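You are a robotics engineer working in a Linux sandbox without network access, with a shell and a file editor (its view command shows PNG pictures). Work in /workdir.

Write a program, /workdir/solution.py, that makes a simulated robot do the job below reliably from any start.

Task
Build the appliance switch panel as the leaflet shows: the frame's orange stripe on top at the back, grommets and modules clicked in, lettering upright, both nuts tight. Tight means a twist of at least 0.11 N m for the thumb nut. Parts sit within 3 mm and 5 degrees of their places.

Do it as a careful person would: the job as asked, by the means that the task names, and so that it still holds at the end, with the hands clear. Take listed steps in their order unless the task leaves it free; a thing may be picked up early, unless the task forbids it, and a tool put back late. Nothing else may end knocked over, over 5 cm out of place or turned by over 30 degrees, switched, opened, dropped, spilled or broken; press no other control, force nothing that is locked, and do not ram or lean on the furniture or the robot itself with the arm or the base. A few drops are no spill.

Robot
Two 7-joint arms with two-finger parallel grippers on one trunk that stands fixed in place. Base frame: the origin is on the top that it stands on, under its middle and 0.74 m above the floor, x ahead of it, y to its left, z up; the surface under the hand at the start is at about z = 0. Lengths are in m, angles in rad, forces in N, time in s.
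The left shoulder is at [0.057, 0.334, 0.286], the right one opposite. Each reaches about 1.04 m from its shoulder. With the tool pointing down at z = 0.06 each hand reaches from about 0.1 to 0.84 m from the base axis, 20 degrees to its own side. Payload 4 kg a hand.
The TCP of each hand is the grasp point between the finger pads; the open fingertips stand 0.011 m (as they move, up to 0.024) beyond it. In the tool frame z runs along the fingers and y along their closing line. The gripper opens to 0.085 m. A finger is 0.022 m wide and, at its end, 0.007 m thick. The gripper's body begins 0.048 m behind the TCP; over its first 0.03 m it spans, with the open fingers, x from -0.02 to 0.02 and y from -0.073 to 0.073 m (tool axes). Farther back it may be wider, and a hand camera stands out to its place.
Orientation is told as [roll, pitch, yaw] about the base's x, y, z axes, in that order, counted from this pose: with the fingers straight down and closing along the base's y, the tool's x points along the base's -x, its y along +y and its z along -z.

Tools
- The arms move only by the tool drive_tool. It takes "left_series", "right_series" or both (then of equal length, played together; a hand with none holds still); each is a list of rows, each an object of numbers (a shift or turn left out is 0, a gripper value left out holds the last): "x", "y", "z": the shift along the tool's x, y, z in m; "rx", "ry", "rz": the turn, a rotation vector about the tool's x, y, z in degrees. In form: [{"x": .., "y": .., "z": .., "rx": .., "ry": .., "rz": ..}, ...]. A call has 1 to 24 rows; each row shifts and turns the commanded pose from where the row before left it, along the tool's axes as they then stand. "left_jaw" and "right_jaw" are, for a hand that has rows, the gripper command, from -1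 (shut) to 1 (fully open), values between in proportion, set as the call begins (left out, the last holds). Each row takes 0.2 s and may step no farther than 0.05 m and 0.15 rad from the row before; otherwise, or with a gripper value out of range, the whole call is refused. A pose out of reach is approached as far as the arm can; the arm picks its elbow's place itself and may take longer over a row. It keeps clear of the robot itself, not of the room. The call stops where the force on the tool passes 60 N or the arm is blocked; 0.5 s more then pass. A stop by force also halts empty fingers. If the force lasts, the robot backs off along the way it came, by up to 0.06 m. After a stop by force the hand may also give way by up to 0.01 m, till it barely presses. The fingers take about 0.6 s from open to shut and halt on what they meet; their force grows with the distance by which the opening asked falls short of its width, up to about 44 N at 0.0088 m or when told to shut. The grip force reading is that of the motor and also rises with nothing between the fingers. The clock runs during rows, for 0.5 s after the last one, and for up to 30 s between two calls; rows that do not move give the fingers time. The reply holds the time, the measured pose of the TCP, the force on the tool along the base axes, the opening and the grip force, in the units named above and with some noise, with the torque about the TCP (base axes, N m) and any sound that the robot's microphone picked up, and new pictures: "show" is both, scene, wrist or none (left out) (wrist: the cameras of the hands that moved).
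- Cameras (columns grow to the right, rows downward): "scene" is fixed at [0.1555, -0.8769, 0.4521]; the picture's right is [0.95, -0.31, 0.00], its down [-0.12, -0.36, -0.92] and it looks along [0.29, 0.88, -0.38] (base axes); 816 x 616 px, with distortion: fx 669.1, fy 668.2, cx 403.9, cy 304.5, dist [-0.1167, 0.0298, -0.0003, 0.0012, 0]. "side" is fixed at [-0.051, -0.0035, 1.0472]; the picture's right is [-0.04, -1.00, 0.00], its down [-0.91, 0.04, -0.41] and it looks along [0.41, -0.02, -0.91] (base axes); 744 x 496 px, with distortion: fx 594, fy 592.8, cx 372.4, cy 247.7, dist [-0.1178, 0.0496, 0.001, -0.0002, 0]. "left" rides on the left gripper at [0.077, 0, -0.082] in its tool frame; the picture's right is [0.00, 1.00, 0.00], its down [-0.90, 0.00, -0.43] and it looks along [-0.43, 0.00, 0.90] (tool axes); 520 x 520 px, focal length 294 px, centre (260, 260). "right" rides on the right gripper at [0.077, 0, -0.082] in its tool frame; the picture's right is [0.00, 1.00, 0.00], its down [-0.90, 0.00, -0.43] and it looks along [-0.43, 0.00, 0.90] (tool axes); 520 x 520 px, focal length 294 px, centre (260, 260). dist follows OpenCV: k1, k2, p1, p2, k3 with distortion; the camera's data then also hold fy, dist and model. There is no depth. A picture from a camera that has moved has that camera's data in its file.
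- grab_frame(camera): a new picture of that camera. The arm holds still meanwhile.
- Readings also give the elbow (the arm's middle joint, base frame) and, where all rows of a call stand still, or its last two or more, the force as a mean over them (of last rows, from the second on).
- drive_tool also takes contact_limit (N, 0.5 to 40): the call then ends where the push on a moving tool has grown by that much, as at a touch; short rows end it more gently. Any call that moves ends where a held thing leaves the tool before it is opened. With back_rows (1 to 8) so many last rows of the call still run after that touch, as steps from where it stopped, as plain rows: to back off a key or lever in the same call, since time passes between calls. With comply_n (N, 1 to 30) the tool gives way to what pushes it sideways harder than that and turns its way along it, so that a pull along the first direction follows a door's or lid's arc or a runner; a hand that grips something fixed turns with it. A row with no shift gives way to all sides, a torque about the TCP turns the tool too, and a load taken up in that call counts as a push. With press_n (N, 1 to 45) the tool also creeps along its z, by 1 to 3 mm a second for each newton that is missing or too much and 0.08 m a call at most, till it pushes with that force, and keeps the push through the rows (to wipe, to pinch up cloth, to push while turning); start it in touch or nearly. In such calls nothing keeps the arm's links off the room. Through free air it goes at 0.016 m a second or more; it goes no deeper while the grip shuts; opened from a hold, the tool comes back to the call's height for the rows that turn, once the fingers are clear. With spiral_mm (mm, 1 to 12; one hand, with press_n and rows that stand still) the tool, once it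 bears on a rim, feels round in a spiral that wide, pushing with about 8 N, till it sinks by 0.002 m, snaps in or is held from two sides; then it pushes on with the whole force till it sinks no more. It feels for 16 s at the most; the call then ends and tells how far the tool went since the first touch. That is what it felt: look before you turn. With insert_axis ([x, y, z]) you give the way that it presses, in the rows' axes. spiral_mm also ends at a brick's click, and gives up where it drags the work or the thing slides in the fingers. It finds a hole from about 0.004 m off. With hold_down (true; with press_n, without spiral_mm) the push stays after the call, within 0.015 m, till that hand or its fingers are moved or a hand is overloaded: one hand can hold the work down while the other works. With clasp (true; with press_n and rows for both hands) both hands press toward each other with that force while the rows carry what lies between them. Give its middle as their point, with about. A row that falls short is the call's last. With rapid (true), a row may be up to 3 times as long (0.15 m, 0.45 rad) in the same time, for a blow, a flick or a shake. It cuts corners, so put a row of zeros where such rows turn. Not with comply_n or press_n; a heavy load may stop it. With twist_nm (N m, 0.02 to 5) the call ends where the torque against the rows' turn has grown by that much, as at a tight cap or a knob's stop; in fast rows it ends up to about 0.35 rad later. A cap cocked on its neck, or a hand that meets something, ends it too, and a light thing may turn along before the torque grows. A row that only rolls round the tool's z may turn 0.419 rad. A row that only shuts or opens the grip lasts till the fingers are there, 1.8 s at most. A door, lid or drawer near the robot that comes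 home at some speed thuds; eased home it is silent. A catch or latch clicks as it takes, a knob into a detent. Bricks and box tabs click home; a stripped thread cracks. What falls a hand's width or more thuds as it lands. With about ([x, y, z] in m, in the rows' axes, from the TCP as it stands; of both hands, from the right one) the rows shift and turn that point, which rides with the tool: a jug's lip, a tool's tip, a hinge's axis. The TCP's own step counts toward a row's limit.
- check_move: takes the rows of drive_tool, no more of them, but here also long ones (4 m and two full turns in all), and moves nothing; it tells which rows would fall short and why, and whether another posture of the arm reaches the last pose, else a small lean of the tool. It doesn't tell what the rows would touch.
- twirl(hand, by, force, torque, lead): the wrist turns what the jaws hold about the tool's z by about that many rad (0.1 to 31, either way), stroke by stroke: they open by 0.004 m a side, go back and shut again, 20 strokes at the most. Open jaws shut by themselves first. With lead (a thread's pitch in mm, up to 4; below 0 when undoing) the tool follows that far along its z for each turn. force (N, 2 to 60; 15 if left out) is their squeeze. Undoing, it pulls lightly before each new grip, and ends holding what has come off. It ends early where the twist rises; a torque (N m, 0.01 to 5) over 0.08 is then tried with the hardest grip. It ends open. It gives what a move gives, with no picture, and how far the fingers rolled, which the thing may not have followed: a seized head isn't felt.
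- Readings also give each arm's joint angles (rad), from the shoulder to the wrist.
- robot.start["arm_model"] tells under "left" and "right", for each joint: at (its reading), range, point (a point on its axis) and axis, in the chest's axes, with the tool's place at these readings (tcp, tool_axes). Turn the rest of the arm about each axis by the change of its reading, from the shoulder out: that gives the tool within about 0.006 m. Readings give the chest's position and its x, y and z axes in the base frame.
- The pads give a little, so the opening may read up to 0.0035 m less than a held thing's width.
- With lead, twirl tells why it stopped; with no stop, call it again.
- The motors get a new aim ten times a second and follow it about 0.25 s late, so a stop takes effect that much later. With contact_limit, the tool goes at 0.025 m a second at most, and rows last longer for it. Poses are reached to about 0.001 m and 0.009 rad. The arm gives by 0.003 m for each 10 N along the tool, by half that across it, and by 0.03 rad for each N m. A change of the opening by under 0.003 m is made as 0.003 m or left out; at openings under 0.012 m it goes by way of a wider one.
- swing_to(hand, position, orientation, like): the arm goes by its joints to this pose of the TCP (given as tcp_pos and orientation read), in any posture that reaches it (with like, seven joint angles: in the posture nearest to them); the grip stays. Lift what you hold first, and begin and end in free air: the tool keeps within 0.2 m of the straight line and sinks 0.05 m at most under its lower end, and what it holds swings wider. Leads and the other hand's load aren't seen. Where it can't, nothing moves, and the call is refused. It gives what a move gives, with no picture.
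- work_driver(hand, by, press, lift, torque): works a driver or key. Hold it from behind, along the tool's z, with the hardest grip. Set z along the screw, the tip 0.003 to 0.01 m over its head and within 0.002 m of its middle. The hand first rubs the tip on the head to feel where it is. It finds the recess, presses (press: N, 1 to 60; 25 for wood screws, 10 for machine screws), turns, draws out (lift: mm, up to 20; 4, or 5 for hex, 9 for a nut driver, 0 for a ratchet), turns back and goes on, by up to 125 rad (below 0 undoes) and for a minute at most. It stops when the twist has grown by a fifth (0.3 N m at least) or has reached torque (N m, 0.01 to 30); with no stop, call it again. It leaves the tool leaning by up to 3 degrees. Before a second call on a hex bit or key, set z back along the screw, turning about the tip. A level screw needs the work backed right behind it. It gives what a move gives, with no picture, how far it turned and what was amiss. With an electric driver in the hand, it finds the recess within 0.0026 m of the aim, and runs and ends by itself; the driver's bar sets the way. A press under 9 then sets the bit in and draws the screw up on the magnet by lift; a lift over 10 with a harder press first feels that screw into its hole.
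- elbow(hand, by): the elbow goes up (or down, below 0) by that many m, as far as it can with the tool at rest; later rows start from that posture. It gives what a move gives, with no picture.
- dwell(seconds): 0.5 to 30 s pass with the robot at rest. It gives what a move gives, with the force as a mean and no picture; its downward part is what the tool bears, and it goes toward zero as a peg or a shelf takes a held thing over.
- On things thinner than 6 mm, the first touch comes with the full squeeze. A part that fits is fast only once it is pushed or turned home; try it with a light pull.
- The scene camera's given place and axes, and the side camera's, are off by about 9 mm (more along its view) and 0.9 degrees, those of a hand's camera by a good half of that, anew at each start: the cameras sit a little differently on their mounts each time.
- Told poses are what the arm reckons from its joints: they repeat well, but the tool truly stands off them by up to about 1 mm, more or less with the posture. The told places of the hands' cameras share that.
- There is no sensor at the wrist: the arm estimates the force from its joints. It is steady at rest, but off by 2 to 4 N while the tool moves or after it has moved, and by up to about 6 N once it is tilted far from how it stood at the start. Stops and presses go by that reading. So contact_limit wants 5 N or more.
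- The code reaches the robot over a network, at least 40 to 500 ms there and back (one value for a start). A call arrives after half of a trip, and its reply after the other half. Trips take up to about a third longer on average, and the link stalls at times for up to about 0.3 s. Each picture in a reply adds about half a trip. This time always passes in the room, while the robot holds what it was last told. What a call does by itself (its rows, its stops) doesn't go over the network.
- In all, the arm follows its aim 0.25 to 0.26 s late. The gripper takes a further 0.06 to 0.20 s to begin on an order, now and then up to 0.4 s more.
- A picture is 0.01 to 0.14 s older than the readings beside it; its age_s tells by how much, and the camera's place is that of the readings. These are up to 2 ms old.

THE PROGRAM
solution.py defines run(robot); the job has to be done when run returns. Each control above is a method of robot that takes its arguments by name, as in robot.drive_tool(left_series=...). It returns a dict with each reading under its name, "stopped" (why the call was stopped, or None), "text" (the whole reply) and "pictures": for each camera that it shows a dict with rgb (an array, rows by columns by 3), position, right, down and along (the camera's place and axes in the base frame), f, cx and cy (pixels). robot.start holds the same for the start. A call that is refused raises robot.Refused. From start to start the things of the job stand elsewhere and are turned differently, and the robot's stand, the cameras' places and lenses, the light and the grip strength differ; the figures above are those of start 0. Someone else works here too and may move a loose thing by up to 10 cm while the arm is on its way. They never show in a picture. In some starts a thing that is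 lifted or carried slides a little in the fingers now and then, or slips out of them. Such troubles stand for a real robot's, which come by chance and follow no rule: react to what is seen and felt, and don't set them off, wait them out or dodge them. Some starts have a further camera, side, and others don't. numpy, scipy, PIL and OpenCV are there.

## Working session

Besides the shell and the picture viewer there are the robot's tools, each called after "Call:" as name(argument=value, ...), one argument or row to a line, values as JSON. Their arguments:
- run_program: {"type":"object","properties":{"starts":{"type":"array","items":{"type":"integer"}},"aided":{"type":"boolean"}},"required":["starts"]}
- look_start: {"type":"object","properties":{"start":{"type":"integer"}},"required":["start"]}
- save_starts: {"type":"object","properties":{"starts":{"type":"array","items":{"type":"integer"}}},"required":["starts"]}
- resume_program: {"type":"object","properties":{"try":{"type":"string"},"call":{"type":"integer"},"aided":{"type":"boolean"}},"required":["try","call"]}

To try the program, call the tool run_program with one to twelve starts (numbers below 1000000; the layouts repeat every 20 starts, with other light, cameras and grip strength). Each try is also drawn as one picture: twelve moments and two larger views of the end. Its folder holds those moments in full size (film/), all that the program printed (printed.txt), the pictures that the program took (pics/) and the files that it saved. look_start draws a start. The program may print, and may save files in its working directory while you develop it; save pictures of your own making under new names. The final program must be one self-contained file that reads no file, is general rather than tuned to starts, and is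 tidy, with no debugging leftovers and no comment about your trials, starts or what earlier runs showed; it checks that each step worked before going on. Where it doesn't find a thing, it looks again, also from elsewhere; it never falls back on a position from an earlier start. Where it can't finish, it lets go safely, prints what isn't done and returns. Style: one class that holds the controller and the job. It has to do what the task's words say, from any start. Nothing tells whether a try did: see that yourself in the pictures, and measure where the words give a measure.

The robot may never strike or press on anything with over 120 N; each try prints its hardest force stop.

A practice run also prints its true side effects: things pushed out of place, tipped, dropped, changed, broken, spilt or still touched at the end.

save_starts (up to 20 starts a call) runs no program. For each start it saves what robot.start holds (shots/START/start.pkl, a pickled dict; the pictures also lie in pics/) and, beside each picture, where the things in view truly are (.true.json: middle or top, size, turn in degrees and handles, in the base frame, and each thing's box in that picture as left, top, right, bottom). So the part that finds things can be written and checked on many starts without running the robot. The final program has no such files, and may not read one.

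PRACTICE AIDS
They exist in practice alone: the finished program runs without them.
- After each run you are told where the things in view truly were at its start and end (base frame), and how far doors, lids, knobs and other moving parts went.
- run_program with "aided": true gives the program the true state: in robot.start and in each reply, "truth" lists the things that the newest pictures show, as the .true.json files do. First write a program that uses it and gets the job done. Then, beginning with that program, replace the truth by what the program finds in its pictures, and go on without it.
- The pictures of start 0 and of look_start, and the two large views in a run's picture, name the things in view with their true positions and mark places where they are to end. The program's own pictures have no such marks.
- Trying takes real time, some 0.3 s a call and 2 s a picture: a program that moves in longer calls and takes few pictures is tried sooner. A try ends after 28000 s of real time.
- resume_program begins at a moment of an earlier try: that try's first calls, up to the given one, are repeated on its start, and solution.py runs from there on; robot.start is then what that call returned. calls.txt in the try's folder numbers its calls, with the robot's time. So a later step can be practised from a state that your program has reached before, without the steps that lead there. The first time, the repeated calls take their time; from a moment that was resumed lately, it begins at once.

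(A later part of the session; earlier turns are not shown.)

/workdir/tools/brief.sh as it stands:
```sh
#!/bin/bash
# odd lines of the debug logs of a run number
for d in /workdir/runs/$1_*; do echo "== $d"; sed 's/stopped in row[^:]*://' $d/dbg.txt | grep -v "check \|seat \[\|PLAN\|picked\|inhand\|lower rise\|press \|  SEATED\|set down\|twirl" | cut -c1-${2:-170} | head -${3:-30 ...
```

Call:
run_program(
  starts=[9,2,4,5,6,8,10,12],
)

```text
start 9: the program ran to its end; ended at 1162 s after 733 calls; force stops 0; side effects: none; picture: runs/018_start9/film.png
truly, at the start (base frame, m): grid frame middle [0.446, -0.294, 0.018], turned -51.0 degrees; brown fuse carrier middle [0.339, 0.104, 0.016], turned -170.0 degrees; red fuse carrier middle [-0.075, 0.093, 0.016], turned -101.0 degrees; brown fuse carrier middle [0.214, 0.035, 0.016], turned 3.0 degrees; red fuse carrier middle [0.208, 0.315, 0.016], turned -23.0 degrees; brass cover plate middle [0.562, -0.138, 0.017], turned -45.0 degrees; cable grommet middle [0.375, -0.188, 0.009], turned 167.0 degrees; cable grommet middle [0.324, -0.225, 0.009], turned -57.0 degrees; blue rocker module middle [0.265, 0.238, 0.012], turned -147.0 degrees; fuse module middle [0.102, 0.041, 0.012], turned -57.0 degrees; yellow rocker module middle [0.012, 0.195, 0.02], turned -37.0 degrees; fuse module middle [0.13, 0.114, 0.018], turned -44.0 degrees; green rocker module middle [0.283, 0.137, 0.012], turned -104.0 degrees; fuse module middle [0.097, 0.165, 0.012], turned 126.0 degrees; black rocker module middle [0.149, 0.199, 0.02], turned -35.0 degrees; fuse module middle [0.033, 0.111, 0.012], turned 95.0 degrees
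truly, at the end (base frame, m): grid frame middle [0.287, -0.054, 0.062], turned -45.0 degrees; brown fuse carrier middle [0.237, -0.048, 0.076], turned 136.0 degrees; red fuse carrier middle [-0.075, 0.093, 0.016], turned -101.0 degrees; brown fuse carrier middle [0.274, -0.086, 0.076], turned -45.0 degrees; red fuse carrier middle [0.256, -0.067, 0.076], turned -45.0 degrees; brass cover plate middle [0.562, -0.138, 0.017], turned -45.0 degrees; cable grommet middle [0.268, -0.035, 0.024], turned 127.0 degrees; cable grommet middle [0.305, -0.071, 0.027], turned -100.0 degrees; blue rocker module middle [0.281, -0.004, 0.064], turned -45.0 degrees; fuse module middle [0.293, -0.103, 0.062], turned 135.0 degrees; yellow rocker module middle [0.299, -0.023, 0.064], turned -44.0 degrees; fuse module middle [0.237, -0.049, 0.062], turned -44.0 degrees; green rocker module middle [0.318, -0.041, 0.064], turned -45.0 degrees; fuse module middle [0.256, -0.067, 0.062], turned -44.0 degrees; black rocker module middle [0.336, -0.059, 0.064], turned -44.0 degrees; fuse module middle [0.274, -0.085, 0.062], turned 135.0 degrees
fitted 14

start 2: the program ran to its end; ended at 2386 s after 1604 calls; force stops 0; side effects: none; picture: runs/018_start2/film.png
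truly, at the start (base frame, m): grid frame middle [0.225, -0.238, 0.018], turned -85.0 degrees; brown fuse carrier middle [0.376, 0.099, 0.016], turned 35.0 degrees; red fuse carrier middle [0.189, 0.51, 0.016], turned -94.0 degrees; brown fuse carrier middle [0.139, 0.288, 0.016], turned 55.0 degrees; red fuse carrier middle [0.465, 0.23, 0.016], turned -32.0 degrees; brass cover plate middle [0.401, -0.193, 0.017], turned -93.0 degrees; cable grommet middle [0.168, -0.099, 0.009], turned 15.0 degrees; cable grommet middle [0.245, -0.13, 0.009], turned 24.0 degrees; blue rocker module middle [0.442, 0.143, 0.012], turned 87.0 degrees; fuse module middle [0.327, 0.195, 0.012], turned 19.0 degrees; yellow rocker module middle [0.448, 0.426, 0.012], turned 67.0 degrees; fuse module middle [0.247, 0.283, 0.012], turned 10.0 degrees; green rocker module middle [0.401, 0.209, 0.012], turned 9.0 degrees; fuse module middle [0.324, 0.317, 0.012], turned 147.0 degrees; black rocker module middle [0.412, 0.315, 0.012], turned 17.0 degrees; fuse module middle [0.349, 0.413, 0.012], turned 53.0 degrees
truly, at the end (base frame, m): grid frame middle [0.266, 0.06, 0.062], turned -90.0 degrees; brown fuse carrier middle [0.376, 0.099, 0.016], turned 35.0 degrees; red fuse carrier middle [0.189, 0.51, 0.016], turned -94.0 degrees; brown fuse carrier middle [0.139, 0.288, 0.016], turned 55.0 degrees; red fuse carrier middle [0.465, 0.23, 0.016], turned -32.0 degrees; brass cover plate middle [0.401, -0.193, 0.017], turned -93.0 degrees; cable grommet middle [0.265, 0.086, 0.024], turned 105.0 degrees; cable grommet middle [0.265, 0.034, 0.024], turned 108.0 degrees; blue rocker module middle [0.297, 0.098, 0.064], turned -91.0 degrees; fuse module middle [0.291, 0.23, 0.018],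 turned -90.0 degrees; yellow rocker module middle [0.297, 0.072, 0.064], turned -91.0 degrees; fuse module middle [0.254, 0.04, 0.078], turned -78.0 degrees; green rocker module middle [0.297, 0.046, 0.064], turned -90.0 degrees; fuse module middle [0.235, 0.099, 0.062], turned 90.0 degrees; black rocker module middle [0.297, 0.02, 0.064], turned -90.0 degrees; fuse module middle [0.235, 0.073, 0.062], turned -90.0 degrees
fitted 9

start 4: the program ran to its end; ended at 1970 s after 1014 calls; force stops 0; side effects: none; picture: runs/018_start4/film.png
truly, at the start (base frame, m): grid frame middle [0.287, -0.204, 0.018], turned -92.0 degrees; brown fuse carrier middle [0.218, -0.043, 0.016], turned -138.0 degrees; red fuse carrier middle [0.477, 0.311, 0.016], turned -117.0 degrees; brown fuse carrier middle [0.215, 0.212, 0.016], turned 106.0 degrees; red fuse carrier middle [0.26, 0.186, 0.016], turned -176.0 degrees; brass cover plate middle [0.492, -0.192, 0.017], turned -89.0 degrees; cable grommet middle [0.167, 0.007, 0.009], turned 87.0 degrees; cable grommet middle [0.521, -0.049, 0.009], turned -178.0 degrees; blue rocker module middle [0.507, 0.253, 0.02], turned -68.0 degrees; fuse module middle [0.399, 0.221, 0.018], turned -88.0 degrees; yellow rocker module middle [0.43, 0.461, 0.012], turned -93.0 degrees; fuse module middle [0.369, 0.278, 0.018], turned -100.0 degrees; green rocker module middle [0.472, 0.185, 0.012], turned 23.0 degrees; fuse module middle [0.451, 0.37, 0.012], turned 87.0 degrees; black rocker module middle [0.545, 0.34, 0.02], turned -107.0 degrees; fuse module middle [0.351, 0.399, 0.012], turned -1.0 degrees
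truly, at the end (base frame, m): grid frame middle [0.365, 0.06, 0.062], turned -90.0 degrees; brown fuse carrier middle [0.333, 0.047, 0.076], turned -89.0 degrees; red fuse carrier middle [0.333, 0.073, 0.076], turned -90.0 degrees; brown fuse carrier middle [0.334, 0.099, 0.076], turned 90.0 degrees; red fuse carrier middle [0.333, 0.021, 0.076], turned -90.0 degrees; brass cover plate middle [0.365, 0.06, 0.067], turned -90.0 degrees; cable grommet middle [0.365, 0.034, 0.024], turned -13.0 degrees; cable grommet middle [0.365, 0.086, 0.024], turned -100.0 degrees; blue rocker module middle [0.396, 0.099, 0.064], turned -90.0 degrees; fuse module middle [0.334, 0.099, 0.062], turned -90.0 degrees; yellow rocker module middle [0.396, 0.073, 0.064], turned -90.0 degrees; fuse module middle [0.334, 0.073, 0.062], turned -90.0 degrees; green rocker module middle [0.396, 0.047, 0.064], turned -91.0 degrees; fuse module middle [0.334, 0.047, 0.062], turned 90.0 degrees; black rocker module middle [0.396, 0.021, 0.064], turned -90.0 degrees; fuse module middle [0.334, 0.021, 0.062], turned -90.0 degrees
fitted 18

start 5: the program ran to its end; ended at 1799 s after 1126 calls; force stops 0; side effects: none; picture: runs/018_start5/film.png
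truly, at the start (base frame, m): grid frame middle [0.207, -0.269, 0.016], turned -91.0 degrees; brown fuse carrier middle [0.434, 0.404, 0.016], turned 53.0 degrees; red fuse carrier middle [0.126, -0.086, 0.016], turned 44.0 degrees; brown fuse carrier middle [0.103, 0.066, 0.016], turned 79.0 degrees; red fuse carrier middle [0.111, -0.041, 0.016], turned -46.0 degrees; brass cover plate middle [0.386, -0.232, 0.015], turned -89.0 degrees; cable grommet middle [0.062, -0.059, 0.009], turned 179.0 degrees; cable grommet middle [0.259, -0.161, 0.009], turned 32.0 degrees; blue rocker module middle [0.435, 0.102, 0.02], turned -115.0 degrees; fuse module middle [0.2, 0.125, 0.012], turned 12.0 degrees; yellow rocker module middle [0.394, 0.325, 0.012], turned -167.0 degrees; fuse module middle [0.34, 0.131, 0.018], turned -56.0 degrees; green rocker module middle [0.402, 0.041, 0.012], turned -81.0 degrees; fuse module middle [0.328, 0.219, 0.012], turned 82.0 degrees; black rocker module middle [0.418, 0.175, 0.012], turned -133.0 degrees; fuse module middle [0.297, 0.292, 0.012], turned 131.0 degrees
truly, at the end (base frame, m): grid frame middle [0.264, -0.039, 0.062], turned -90.0 degrees; brown fuse carrier middle [0.234, 0.0, 0.076], turned -90.0 degrees; red fuse carrier middle [0.233, -0.026, 0.076], turned -90.0 degrees; brown fuse carrier middle [0.233, -0.052, 0.076], turned 90.0 degrees; red fuse carrier middle [0.233, -0.078, 0.076], turned 90.0 degrees; brass cover plate middle [0.265, -0.04, 0.067], turned 90.0 degrees; cable grommet middle [0.265, -0.066, 0.024], turned 61.0 degrees; cable grommet middle [0.265, -0.014, 0.024], turned 34.0 degrees; blue rocker module middle [0.295, 0.0, 0.064], turned -90.0 degrees; fuse module middle [0.233, -0.026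, 0.062], turned -90.0 degrees; yellow rocker module middle [0.295, -0.026, 0.064], turned -90.0 degrees; fuse module middle [0.233, 0.0, 0.062], turned -90.0 degrees; green rocker module middle [0.295, -0.052, 0.064], turned -91.0 degrees; fuse module middle [0.233, -0.078, 0.062], turned 90.0 degrees; black rocker module middle [0.295, -0.078, 0.064], turned -90.0 degrees; fuse module middle [0.233, -0.052, 0.062], turned -90.0 degrees
fitted 15

start 6: the program ran to its end; ended at 1484 s after 770 calls; force stops 0; side effects: none; picture: runs/018_start6/film.png
truly, at the start (base frame, m): grid frame middle [0.312, -0.333, 0.018], turned -84.0 degrees; brown fuse carrier middle [0.439, 0.363, 0.016], turned 84.0 degrees; red fuse carrier middle [0.524, 0.233, 0.016], turned -65.0 degrees; brown fuse carrier middle [0.504, -0.144, 0.016], turned -37.0 degrees; red fuse carrier middle [0.21, 0.293, 0.016], turned -144.0 degrees; brass cover plate middle [0.498, -0.297, 0.017], turned -88.0 degrees; cable grommet middle [0.226, -0.186, 0.009], turned -58.0 degrees; cable grommet middle [0.376, -0.185, 0.009], turned -126.0 degrees; blue rocker module middle [0.525, 0.174, 0.012], turned -163.0 degrees; fuse module middle [0.283, 0.088, 0.012], turned 88.0 degrees; yellow rocker module middle [0.342, 0.282, 0.02], turned -95.0 degrees; fuse module middle [0.331, 0.151, 0.012], turned 169.0 degrees; green rocker module middle [0.426, 0.167, 0.012], turned -80.0 degrees; fuse module middle [0.347, 0.212, 0.018], turned -69.0 degrees; black rocker module middle [0.443, 0.256, 0.02], turned -85.0 degrees; fuse module middle [0.349, 0.364, 0.012], turned 11.0 degrees
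truly, at the end (base frame, m): grid frame middle [0.366, -0.04, 0.062], turned -90.0 degrees; brown fuse carrier middle [0.335, -0.052, 0.076], turned 90.0 degrees; red fuse carrier middle [0.334, -0.078, 0.076], turned -90.0 degrees; brown fuse carrier middle [0.335, 0.0, 0.076], turned -91.0 degrees; red fuse carrier middle [0.335, -0.026, 0.076], turned -90.0 degrees; brass cover plate middle [0.366, -0.04, 0.067], turned -90.0 degrees; cable grommet middle [0.365, -0.066, 0.024], turned -148.0 degrees; cable grommet middle [0.365, -0.014, 0.024], turned -88.0 degrees; blue rocker module middle [0.397, -0.001, 0.064], turned -91.0 degrees; fuse module middle [0.335, -0.053, 0.062], turned 90.0 degrees; yellow rocker module middle [0.397, -0.027, 0.064], turned -90.0 degrees; fuse module middle [0.335, -0.027, 0.062], turned -90.0 degrees; green rocker module middle [0.397, -0.053, 0.064], turned -90.0 degrees; fuse module middle [0.335, -0.001, 0.062], turned -90.0 degrees; black rocker module middle [0.397, -0.079, 0.064], turned -90.0 degrees; fuse module middle [0.335, -0.079, 0.062], turned -90.0 degrees
fitted 18

start 8: the program ran to its end; ended at 1560 s after 849 calls; force stops 0; side effects: none; picture: runs/018_start8/film.png
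truly, at the start (base frame, m): grid frame middle [0.32, -0.175, 0.018], turned -90.0 degrees; brown fuse carrier middle [0.226, 0.003, 0.016], turned -16.0 degrees; red fuse carrier middle [0.447, 0.268, 0.016], turned -87.0 degrees; brown fuse carrier middle [0.19, 0.127, 0.016], turned 115.0 degrees; red fuse carrier middle [0.166, 0.206, 0.016], turned -139.0 degrees; brass cover plate middle [0.491, -0.153, 0.017], turned -85.0 degrees; cable grommet middle [0.271, -0.034, 0.009], turned 171.0 degrees; cable grommet middle [0.318, -0.061, 0.009], turned -161.0 degrees; blue rocker module middle [0.455, 0.32, 0.012], turned -120.0 degrees; fuse module middle [0.282, 0.259, 0.012], turned -114.0 degrees; yellow rocker module middle [0.584, 0.447, 0.012], turned 61.0 degrees; fuse module middle [0.342, 0.321, 0.018], turned -71.0 degrees; green rocker module middle [0.506, 0.237, 0.02], turned -58.0 degrees; fuse module middle [0.359, 0.375, 0.018], turned -87.0 degrees; black rocker module middle [0.543, 0.316, 0.02], turned -99.0 degrees; fuse module middle [0.514, 0.487, 0.012], turned 160.0 degrees
truly, at the end (base frame, m): grid frame middle [0.365, 0.111, 0.062], turned -90.0 degrees; brown fuse carrier middle [0.334, 0.15, 0.076], turned -90.0 degrees; red fuse carrier middle [0.335, 0.124, 0.076], turned -91.0 degrees; brown fuse carrier middle [0.334, 0.099, 0.076], turned 90.0 degrees; red fuse carrier middle [0.334, 0.073, 0.076], turned -91.0 degrees; brass cover plate middle [0.366, 0.111, 0.067], turned -90.0 degrees; cable grommet middle [0.365, 0.084, 0.024], turned -102.0 degrees; cable grommet middle [0.365, 0.136, 0.024], turned 114.0 degrees; blue rocker module middle [0.397, 0.15, 0.064], turned -90.0 degrees; fuse module middle [0.334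, 0.072, 0.062], turned -91.0 degrees; yellow rocker module middle [0.396, 0.124, 0.064], turned -90.0 degrees; fuse module middle [0.334, 0.124, 0.062], turned -90.0 degrees; green rocker module middle [0.396, 0.098, 0.064], turned -90.0 degrees; fuse module middle [0.335, 0.15, 0.062], turned -90.0 degrees; black rocker module middle [0.396, 0.072, 0.064], turned -90.0 degrees; fuse module middle [0.334, 0.098, 0.062], turned 89.0 degrees
fitted 18

start 10: the program ran to its end; ended at 1352 s after 661 calls; force stops 1, the hardest at 60 N; side effects: none; picture: runs/018_start10/film.png
truly, at the start (base frame, m): grid frame middle [0.301, -0.366, 0.018], turned -94.0 degrees; brown fuse carrier middle [0.527, -0.138, 0.016], turned 175.0 degrees; red fuse carrier middle [0.271, 0.046, 0.016], turned 130.0 degrees; brown fuse carrier middle [0.365, 0.295, 0.016], turned -22.0 degrees; red fuse carrier middle [0.216, -0.03, 0.016], turned -73.0 degrees; brass cover plate middle [0.518, -0.349, 0.017], turned -85.0 degrees; cable grommet middle [0.352, -0.224, 0.009], turned -28.0 degrees; cable grommet middle [0.448, -0.224, 0.009], turned -116.0 degrees; blue rocker module middle [0.505, 0.123, 0.012], turned 104.0 degrees; fuse module middle [0.38, 0.054, 0.012], turned -108.0 degrees; yellow rocker module middle [0.464, 0.291, 0.02], turned -103.0 degrees; fuse module middle [0.369, 0.113, 0.018], turned -88.0 degrees; green rocker module middle [0.474, 0.04, 0.02], turned -96.0 degrees; fuse module middle [0.368, 0.192, 0.012], turned 79.0 degrees; black rocker module middle [0.449, 0.185, 0.02], turned -72.0 degrees; fuse module middle [0.386, 0.351, 0.012], turned 99.0 degrees
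truly, at the end (base frame, m): grid frame middle [0.365, -0.09, 0.062], turned -90.0 degrees; brown fuse carrier middle [0.334, -0.103, 0.076], turned 90.0 degrees; red fuse carrier middle [0.333, -0.129, 0.076], turned 90.0 degrees; brown fuse carrier middle [0.334, -0.051, 0.076], turned -90.0 degrees; red fuse carrier middle [0.334, -0.077, 0.076], turned -91.0 degrees; brass cover plate middle [0.365, -0.089, 0.067], turned -90.0 degrees; cable grommet middle [0.365, -0.116, 0.024], turned 3.0 degrees; cable grommet middle [0.365, -0.064, 0.024], turned -81.0 degrees; blue rocker module middle [0.396, -0.051, 0.064], turned -90.0 degrees; fuse module middle [0.334, -0.129, 0.062], turned -90.0 degrees; yellow rocker module middle [0.396, -0.077, 0.064], turned -90.0 degrees; fuse module middle [0.334, -0.051, 0.062], turned -90.0 degrees; green rocker module middle [0.396, -0.103, 0.064], turned -91.0 degrees; fuse module middle [0.334, -0.077, 0.062], turned 90.0 degrees; black rocker module middle [0.396, -0.129, 0.064], turned -90.0 degrees; fuse module middle [0.334, -0.103, 0.062], turned 90.0 degrees
fitted 18

start 12: the program ran to its end; ended at 1781 s after 809 calls; force stops 0; side effects: none; picture: runs/018_start12/film.png
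truly, at the start (base frame, m): grid frame middle [0.225, -0.202, 0.012], turned -94.0 degrees; brown fuse carrier middle [0.332, 0.484, 0.016], turned 128.0 degrees; red fuse carrier middle [0.528, 0.346, 0.016], turned 135.0 degrees; brown fuse carrier middle [0.182, -0.074, 0.016], turned 134.0 degrees; red fuse carrier middle [0.201, 0.203, 0.016], turned -28.0 degrees; brass cover plate middle [0.495, -0.199, 0.017], turned -85.0 degrees; cable grommet middle [0.165, -0.024, 0.009], turned 56.0 degrees; cable grommet middle [0.364, -0.084, 0.009], turned 137.0 degrees; blue rocker module middle [0.494, 0.265, 0.012], turned -66.0 degrees; fuse module middle [0.355, 0.205, 0.012], turned 92.0 degrees; yellow rocker module middle [0.558, 0.445, 0.012], turned -161.0 degrees; fuse module middle [0.313, 0.304, 0.012], turned 115.0 degrees; green rocker module middle [0.508, 0.16, 0.012], turned -172.0 degrees; fuse module middle [0.386, 0.333, 0.018], turned -77.0 degrees; black rocker module middle [0.407, 0.385, 0.02], turned -107.0 degrees; fuse module middle [0.253, 0.409, 0.012], turned -130.0 degrees
truly, at the end (base frame, m): grid frame middle [0.366, 0.06, 0.062], turned -90.0 degrees; brown fuse carrier middle [0.334, 0.048, 0.076], turned 90.0 degrees; red fuse carrier middle [0.334, 0.074, 0.076], turned 90.0 degrees; brown fuse carrier middle [0.334, 0.1, 0.076], turned 90.0 degrees; red fuse carrier middle [0.334, 0.022, 0.076], turned -90.0 degrees; brass cover plate middle [0.365, 0.061, 0.067], turned -90.0 degrees; cable grommet middle [0.365, 0.034, 0.024], turned 143.0 degrees; cable grommet middle [0.365, 0.086, 0.024], turned -160.0 degrees; blue rocker module middle [0.397, 0.099, 0.064], turned -90.0 degrees; fuse module middle [0.334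, 0.022, 0.062], turned 90.0 degrees; yellow rocker module middle [0.397, 0.073, 0.064], turned -90.0 degrees; fuse module middle [0.335, 0.048, 0.062], turned -90.0 degrees; green rocker module middle [0.397, 0.047, 0.064], turned -90.0 degrees; fuse module middle [0.335, 0.1, 0.062], turned -90.0 degrees; black rocker module middle [0.396, 0.021, 0.064], turned -90.0 degrees; fuse module middle [0.335, 0.074, 0.062], turned -90.0 degrees
fitted 18
```

```bash
cd /workdir; sed -i 's/|twirl"/|twirl"/' tools/brief.sh; tools/brief.sh 018 150 24
```

```text
== /workdir/runs/018_start10
   0   no route right [390.4  -0.1 343. ] [-0.2  0.  -1. ] [-0.8  0.7 -1.5  1.6  0.7  1.5  2.4]
 152 SURVEY 16 pics, panel [366.4 -90.   -0.3] [365.2 -89.9   0.1] missing {} real 392
1319   stop in  the grip shut on nothing
The panel is built.
1352 END fitted 18 pics 80 real 1769 cpu 101
== /workdir/runs/018_start12
 327 SURVEY 27 pics, panel [365.6  59.8  -0.6] [365.2  60.5  -0.1] missing {'black rocker': 1, 'fuse module': -1} real 627
 633   stop in pick  the force on the tool changed by as much as was asked; the commanded pose now li
Trying again, since the fingers met something on the way to the green rocker.
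The panel is built.
1780 END fitted 18 pics 101 real 2153 cpu 206
== /workdir/runs/018_start2
 121 SURVEY 12 pics, panel [264.3  59.9  -0.4] [264.7  59.9  -0. ] missing {} real 287
 858   stop in swing stopped (right hand): the held thing left the tool; the commanded pose is now the measured one
Trying again, since the fuse module slipped out of the fingers.
1004   swing off right [-0.5  0.1 -0.5  2.1  0.   0.8  0.6] [ 0.1  0.   0.   2.2 -0.   0.8  0.6] [-0.2  0.  -0.4  2.2  0.   0.8  0.6]
1179   recovered fuse module [238.3  69.3 149.7] 1 ['fuse module@[343 201]^0.1']
Trying again, since the fuse module would not go into its seat.
Trying again, since the fuse module would not go into its seat.
Trying again, since the fuse module would not go into its seat.
Trying again, since the fuse module would not go into its seat.
Trying again, since the fuse module would not go into its seat.
Trying again, since the fuse module would not go into its seat.
Trying again, since the fuse module would not go into its seat.
Trying again, since the fuse module would not go into its seat.
Trying again, since the fuse module would not go into its seat.
Trying again, since the fuse module would not go into its seat.
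Trying again, since the fuse module would not go into its seat.
Trying again, since the fuse module would not go into its seat.
Trying again, since the fuse module would not go into its seat.
Trying again, since the fuse module would not go into its seat.
Trying again, since the fuse module would not go into its seat.
Trying again, since the fuse module would not go into its seat.
Trying again, since the fuse module would not go into its seat.
Trying again, since the fuse module would not go into its seat.
Trying again, since the fuse module would not go into its seat.
== /workdir/runs/018_start4
 192 SURVEY 18 pics, panel [364.4  59.5  -0.3] [366.   59.7   0.3] missing {} real 451
Trying again, since the grommet cannot be fitted in this grip.
Trying again, since the grommet cannot be fitted in this grip.
Trying again, since the grommet cannot be fitted in this grip.
Trying again, since the grommet cannot be fitted in this grip.
Trying again, since the grommet cannot be fitted in this grip.
Trying again, since the grommet cannot be fitted in this grip.
Trying again, since the grommet cannot be fitted in this grip.
Trying again, since the grommet cannot be fitted in this grip.
Trying again, since the grommet cannot be fitted in this grip.
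Trying again, since the grommet cannot be fitted in this grip.
Trying again, since the grommet cannot be fitted in this grip.
Trying again, since the grommet cannot be fitted in this grip.
Trying again, since the grommet cannot be fitted in this grip.
Trying again, since the grommet cannot be fitted in this grip.
 802   stop in cross  the held thing left the tool; the commanded pose is now the measured one
Trying again, since the yellow rocker slipped out of the fingers.
 808   recovered yellow rocker [467.9 450.4  87.8] 0 ['yellow rocker@[500 399]^0.1']
1690   stop in  the grip shut on nothing
The panel is built.
1970 END fitted 18 pics 131 real 2300 cpu 131
== /workdir/runs/018_start5
   0   no route right [388.9  -1.8 342.9] [-0.2  0.  -1. ] [-0.8  0.6 -1.5  1.5  0.6  1.6  2.5]
   0   no route right [338.2 -48.9 342.9] [ 0.   0.2 -1. ] [-0.8  0.6 -1.5  1.5  0.6  1.6  2.5]
   0   no route right [341.8  48.9 342.9] [ 0.  -0.2 -1. ] [-0.8  0.6 -1.5  1.5  0.6  1.6  2.5]
 194   swing off left [ 0.6 -0.   0.5  2.2 -0.   0.8  0.1] [ 0.   0.   0.   2.2 -0.   0.9  0.1] [ 0.5  0.   0.5  2.2 -0.   0.9  0.1]
 250 SURVEY 18 pics, panel [265.8 -39.4  -0.5] [266.2 -39.5  -1.3] missing {} real 481
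 694   stop in cross  the held thing left the tool; the commanded pose is now the measured one
Trying again, since the fuse module slipped out of the fingers.
 714   recovered fuse module [271.1 240.6  86.2] 0 ['fuse module@[330 237]^0.1', 'fuse module@[218 129]^0.1', 'fuse module@[260 184]^0.1']
 846   stop in cross  the held thing left the tool; the commanded pose is now the measured one
Trying again, since the fuse module slipped out of the fingers.
 850   recovered fuse module [425.2 152.  157.5] 0 ['fuse module@[331 237]^0.1', 'fuse module@[426 216]^0.1']
Trying again, since the brown carrier would not go into its seat.
Trying again, since the cover slipped out of the fingers.
1267   stop in   the held thing left the tool; the commanded pose is now the measured one
1346   swing off left [ 0.3  0.1 -0.6  2.1 -0.1  0.8  0.8] [ 0.9  0.   0.   2.2 -0.2  0.8  0.7] [ 0.5  0.  -0.4  2.2 -0.1  0.8  0.7]
1543   recovered cover [264.6 -39.4 117.4] 1 []
Stopped, since no cover was found. Not fitted: cover, nut, nut
1799 END fitted 15 pics 129 real 1977 cpu 128
== /workdir/runs/018_start6
 176 SURVEY 18 pics, panel [365.5 -40.7   0. ] [365.6 -40.1  -0.7] missing {} real 438
Trying again, since the fingers did not close on the fuse module as they should.
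Trying again, since the fuse module was not where it had been seen.
 731   recovered fuse module [338.9 362.4  27.3] 0 ['fuse module@[335 300]^0.1']
The panel is built.
1484 END fitted 18 pics 92 real 1900 cpu 117
== /workdir/runs/018_start8
 166 SURVEY 17 pics, panel [364.5 110.5  -1.1] [364.6 109.8   0.1] missing {} real 414
1132   stop in cross  the held thing left the tool; the commanded pose is now the measured one
1132   heard in cross thud
Trying again, since the nut slipped out of the fingers.
1196   recovered nut [491.1 118.7 139.9] 0 ['nut@[586  69]^-0.0']
Trying again, since the fingers did not close on the nut as they should.
Trying again, since the nut was not where it had been seen.
1255   recovered nut [539.2 106.8  29.2] 0 ['nut@[538  71]^-0.0']
The panel is built.
1560 END fitted 18 pics 103 real 2022 cpu 114
== /workdir/runs/018_start9
  17   swing off left [-0.6 -0.   0.5  2.5  0.   0.7  2.3] [-1.2 -0.   0.   2.5  0.   0.7  2.3] [-0.9 -0.   0.3  2.5  0.   0.7  2.3]
  23   swing off left [-1.5 -0.1  0.8  2.5  0.1  0.7  1.9] [-2.4 -0.   0.   2.5  0.   0.7  2. ] [-2.1 -0.   0.3  2.5  0.   0.7  2. ]
  74   swing off left [-0.2 -0.  -0.6  2.4 -0.   0.7  2. ] [ 0.6 -0.   0.   2.5  0.   0.7  2. ] [ 0.3 -0.  -0.3  2.5 -0.   0.7  2. ]
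 198   swing off left [ 0.7 -0.  -0.7  2.4 -0.   0.7  0.6] [ 1.6 -0.   0.   2.5  0.   0.7  0.6] [ 1.2 -0.  -0.4  2.5 -0.   0.7  0.7]
 212   swing off left [ 0.4 -0.1  0.5  2.5  0.   0.7  1.8] [-0.2 -0.   0.   2.5  0.   0.7  1.9] [ 0.  -0.   0.3  2.5  0.   0.7  1.9]
 244 SURVEY 18 pics, panel [285.8 -53.    0.8] [286.6 -53.7   0. ] missing {} real 489
 300   swing off left [ 0.1 -0.  -0.6  2.5 -0.   0.7 -0.6] [ 0.9 -0.   0.   2.5  0.   0.7 -0.9] [ 0.6 -0.  -0.3  2.5 -0.   0.7 -0.9]
 351   swing off left [-0.6 -0.1  0.7  2.5  0.1  0.7 -0.6] [-1.4 -0.   0.   2.5  0.   0.7 -0.5] [-1.1 -0.   0.2  2.5  0.   0.7 -0.5]
 923   no route right [275.7 195.   88.6] [ 0.9 -0.  -0.4] [ 1.2  1.1 -0.2  1.1  0.3  1.3  0.3]
Stopped, since no hand can take the red carrier. Not fitted: red carrier, cover, nut, nut
1162 END fitted 14 pics 86 real 1480 cpu 126
```

```bash
cd /workdir; wc -l src/*.py; ls tools; cat src/1_geometry.py
```

```text
  251 src/1_geometry.py
  149 src/2_vision.py
  239 src/3_detect.py
  227 src/4_hand.py
  240 src/5_motion.py
  102 src/6_look.py
  136 src/7_map.py
  238 src/8_pick.py
  186 src/9_fit.py
 1768 total
__pycache__
ba.py
base.py
box0.pkl
brief.sh
callof.py
collect.py
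debug.py
dev.py
m_box.py
m_box2.py
m_fin.py
m_mod.py
m_parts.py
meas.py
mk.sh
montage.py
sim.py
"""Builds the appliance switch panel with two arms and their hand cameras.

Lengths are in mm and poses are 4 x 4 matrices, in the base frame unless said otherwise.
Panel axes: x to the right, y to the back (toward the leaflet), z up from the bench.
"""
from contextlib import suppress
from itertools import product
from types import SimpleNamespace as Record

import cv2
import numpy as np
from scipy.ndimage import gaussian_filter1d
from scipy.optimize import least_squares
from scipy.spatial.transform import Rotation

X, Y, Z = np.eye(3)
QUARTER = np.pi / 2
HALF_TURN = np.diag([-1.0, -1, 1, 1])


# ---------------------------------------------------------------- geometry

def turn(vector):
    """The rotation matrix of a rotation vector."""
    return cv2.Rodrigues(np.asarray(vector, float))[0]


def turn_vector(matrix):
    return Rotation.from_matrix(matrix).as_rotvec()


def pose(at=(0, 0, 0), axes=None):
    result = np.eye(4)
    result[:3, 3] = at
    if axes is not None:
        result[:3, :3] = axes
    return result


def moved(where, points):
    return points @ where[:3, :3].T + where[:3, 3]


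def lifted(where, height):
    return pose(height * Z) @ where


def inverse(where):
    return pose(-where[:3, 3] @ where[:3, :3], where[:3, :3].T)


def unit(vector):
    return vector / max(np.linalg.norm(vector), 1e-9)


def wrapped(angle):
    return (angle + np.pi) % (2 * np.pi) - np.pi


def bearing(vector):
    return np.arctan2(vector[1], vector[0])


def levelled(where):
    """A pose set down level on the bench."""
    return pose(where[:3, 3] * (1, 1, 0), turn(bearing(where[:3, 0]) * Z))


def apart(one, other):
    """The distance and the angle between two poses."""
    cosine = (np.trace(one[:3, :3].T @ other[:3, :3]) - 1) / 2
    return np.linalg.norm(one[:3, 3] - other[:3, 3]), np.arccos(np.clip(cosine, -1, 1))


def swing(start, end):
    """The shortest rotation vector that takes one direction into another."""
    axis = np.cross(start, end)
    return unit(axis) * np.arctan2(np.linalg.norm(axis), start @ end)


def boxes(where, spans):
    """Oriented boxes (rows of centre, three axes, half sizes) from spans (x0, x1, y0, y1, z0, z1)."""
    spans = np.array(spans, float).reshape(-1, 3, 2)
    result = np.empty((len(spans), 5, 3))
    result[:, 0] = moved(where, spans.mean(2))
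    result[:, 1:4] = where[:3, :3].T
    result[:, 4] = np.abs(spans[..., 1] - spans[..., 0]) / 2
    return result


def box_corners(box):
    signs = np.array([(i, j, k) for i in (-1, 1) for j in (-1, 1) for k in (-1, 1)])
    return box[0] + (signs * box[4]) @ box[1:4]


def lowest(things):
    return (things[:, 0, 2] - (np.abs(things[:, 1:4, 2]) * things[:, 4]).sum(1)).min()


def clearance(ones, others, enough=30):
    """A lower bound of the distance between two sets of boxes; below 0 where they overlap."""
    reach = np.linalg.norm(ones[:, 4], axis=1)[:, None]
    local = np.einsum('ijk,jlk->ijl', ones[:, None, 0] - others[:, 0], others[:, 1:4])
    i, j = np.nonzero((np.abs(local) - others[:, 4]).max(2) < reach + enough)
    if not len(i):
        return enough
    a, b = ones[i], others[j]
    crossed = np.cross(a[:, 1:4, None], b[:, None, 1:4]).reshape(-1, 9, 3)
    axes = np.concatenate([a[:, 1:4], b[:, 1:4], crossed], 1)
    length = np.linalg.norm(axes, axis=2)
    gap = np.abs(axes @ (a[:, 0] - b[:, 0])[..., None])
    for side in (a, b):
        gap -= np.abs(axes @ side[:, 1:4].transpose(0, 2, 1)) @ side[:, 4, :, None]
    gap = np.where(length > 1e-3, gap[..., 0] / np.maximum(length, 1e-3), -np.inf)
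    return min(gap.max(1).min(), enough)


def keeps_clear(margins):
    """Whether the margins along a way stay above zero or, where it begins in a tight place, hardly shrink."""
    best = -np.inf
    for margin in margins:
        best = max(best, margin)
        if margin < min(best - 6, 0):
            return False
    return True


def in_the_way(things, eye, points):
    """For each point and each box, whether the box stands between an eye and the point."""
    start = np.einsum('jlk,jk->jl', things[:, 1:4], eye - things[:, 0])
    way = np.einsum('jlk,ik->ijl', things[:, 1:4], points - eye) + 1e-9
    one, other = (-things[:, 4] - start) / way, (things[:, 4] - start) / way
    return np.minimum(one, other).max(2).clip(0) < np.maximum(one, other).min(2).clip(None, 0.997)


# ---------------------------------------------------------------- shapes of the things

def ring(x0, x1, y0, y1, z):
    return np.array([(x0, y0, z), (x1, y0, z), (x1, y1, z), (x0, y1, z)], float)


def block(x0, x1, y0, y1, z0, z1, paint):
    return ring(x0, x1, y0, y1, z0), ring(x0, x1, y0, y1, z1), paint


def slab(width, length, z0, z1, paint):
    return block(-width / 2, width / 2, -length / 2, length / 2, z0, z1, paint)


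def drum(lower, upper, z0, z1, paint, x=0, sides=20):
    angle = np.arange(sides) * 2 * np.pi / sides
    circle = np.c_[np.cos(angle), np.sin(angle), 0 * angle] / 2
    return circle * lower + (x, 0, z0), circle * upper + (x, 0, z1), paint


def shape(solids):
    """Gathers convex solids, each two rings of corners and a paint, for ray casting and edge matching."""
    normals, offsets, edges, paints = [], [], [], []
    for low, high, paint in solids:
        ahead = np.roll(np.arange(len(low)), -1)
        caps = [np.cross(cap[1] - cap[0], cap[2] - cap[0]) for cap in (low, high)]
        normal = np.vstack([np.cross(high[ahead] - low, high - low[ahead])] + caps)
        anchor = np.vstack([low, low[0], high[0]])
        outward = np.sign(((anchor - (low + high).mean(0) / 2) * normal).sum(1))
        normal *= (outward / np.linalg.norm(normal, axis=1))[:, None]
        normals.append(normal)
        offsets.append((normal * anchor).sum(1))
        edges.append(np.stack([np.vstack([low, high, low]), np.vstack([low[ahead], high[ahead], high])], 1))
        paints += [paint] * len(normal)
    corners = np.vstack(edges)[:, 0]
    counts = [len(offset) for offset in offsets]
    span = np.c_[corners.min(0), corners.max(0)]
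    facets = np.unique(np.c_[np.rint(np.vstack(normals)), paints], axis=0, return_inverse=True)[1].ravel()
    pieces = [np.c_[some.min((0, 1)), some.max((0, 1))] for some in edges]
    return Record(normals=np.vstack(normals), offsets=np.concatenate(offsets), edges=np.vstack(edges), facets=facets,
                  first=np.cumsum([0] + counts[:-1]), owner=np.repeat(np.arange(len(counts)), counts),
                  paints=np.array(paints), corners=corners, pieces=pieces, span=span, middle=span.mean(1),
                  radius=np.linalg.norm(corners - span.mean(1), axis=1).max())


def cast(model, origin, rays):
    """The depth along each ray and the face that it meets (inf and -1 for none)."""
    slope = rays @ model.normals.T
    slope[slope == 0] = 1e-12
    depth = (model.offsets - model.normals @ origin) / slope
    entry = np.where(slope < 0, depth, -np.inf)
    enter = np.maximum.reduceat(entry, model.first, axis=1)
    leave = np.minimum.reduceat(np.where(slope > 0, depth, np.inf), model.first, axis=1)
    enter[(enter > leave) | (enter <= 0)] = np.inf
    nearest = enter.min(1)
    face = np.where(model.owner == enter.argmin(1)[:, None], entry, -np.inf).argmax(1)
    return nearest, np.where(np.isfinite(nearest), face, -1)


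def plate(size, thickness, windows, near, far, hole, paint):
    """A square plate with two rows of windows and a square hole for each stud."""
    edge, half = size / 2, hole / 2
    cuts = [-edge] + [x for window in windows for x in window] + [edge]
    spans = [(half - STUD_X, STUD_X - half, -half, half)]
    for side in (-1, 1):
        spans += [(-edge, edge, side * far, side * edge), (-edge, edge, side * half, side * near),
                  (side * (STUD_X + half), side * edge, -half, half)]
        spans += [(x0, x1, side * near, side * far) for x0, x1 in zip(cuts[::2], cuts[1::2])]
    return [block(*span, 0, thickness, paint) for span in spans]


def module(paint):
    solids = [slab(21.3, 36, 0, 22, WHITE), slab(25, 42, 22, 24.5, WHITE), slab(24, 34, 24.5, 35.3, paint)]
    if paint == WHITE:
        return solids + [slab(12.7, 24.8, 34, 35.32, CAVITY)]
    # The high end of the rocker, at -y, is the foot of its lettering.
    wedge = ring(-9.1, 9.1, -14, 14, 0) + np.outer([40.3, 40.3, 36.6, 36.6], Z)
    return solids + [(ring(-9.1, 9.1, -14, 14, 34), wedge, paint)]


def carrier(paint):
    return [slab(12, 24, 1, 29.5, paint), slab(12.04, 10.4, 6.5, 9.7, WHITE)] + [
        (ring(-6, 6, -12, 12, wide), ring(-4.5, 4.5, -10.5, 10.5, narrow), paint) for wide, narrow in ((1, 0), (29.5, 31))]


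def back_box():
    solids = [slab(200, 190, 0, BOARD_TOP, BOARD), slab(139.7, 139.7, BOARD_TOP, FLOOR_TOP, STEEL)]
    for side in (-1, 1):
        solids += [block(side * 67.85, side * 69.85, -69.85, 69.85, BOARD_TOP, RIM_TOP, STEEL),
                   block(-69.85, 69.85, side * 67.85, side * 69.85, BOARD_TOP, RIM_TOP, STEEL),
                   block(side * 55.3, side * 67.85, -5.65, 5.65, RIM_TOP - 3, RIM_TOP, STEEL),
                   drum(20.7, 20.7, FLOOR_TOP - 1, FLOOR_TOP + 0.02, HOLE, side * HOLE_X),
                   drum(5, 5, RIM_TOP, STUD_TOP, BRASS, side * STUD_X, 10)]
    return solids


BENCH, WHITE, CAVITY, BLUE, YELLOW, GREEN, BLACK, RED, BROWN, BRASS, SLATE, ORANGE, BOARD, STEEL, HOLE = range(15)
BOARD_TOP, FLOOR_TOP, RIM_TOP, FRAME_TOP, COVER_TOP, STUD_TOP = 18, 20, 58, 66, 72.5, 82
HOLE_X, STUD_X, ROW_Y, SLOT_XS = 26, 60.6, 30.7, (-39, -13, 13, 39)

SHAPES = {name: shape(solids) for name, solids in {
    'box': back_box(),
    'grommet': [drum(19, 19, 0, 4.6, BLACK), drum(26.3, 26.3, 4.6, 13.6, BLACK), drum(26.3, 12, 13.6, 18, BLACK)],
    'frame': plate(137.5, 8, [(x - 11.5, x + 11.5) for x in SLOT_XS], 11.8, 49.7, 6.9, SLATE)
    + [block(-56.5, 56.5, 56.7, 66.9, 7, 8.02, ORANGE)],
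    'blue rocker': module(BLUE),
    'yellow rocker': module(YELLOW),
    'green rocker': module(GREEN),
    'black rocker': module(BLACK),
    'fuse module': module(WHITE),
    'brown carrier': carrier(BROWN),
    'red carrier': carrier(RED),
    'cover': plate(145.5, 11, [(-52.8, 52.8)], 12.1, 50.2, 8, BRASS),
    'nut': [drum(13, 15.5, 0, 1.5, BRASS), drum(15.5, 15.5, 1.5, 14, BRASS), drum(15.5, 10.2, 14, 17.6, BRASS),
            drum(5, 5, -0.02, 1, HOLE, sides=10)],
}.items()}
```

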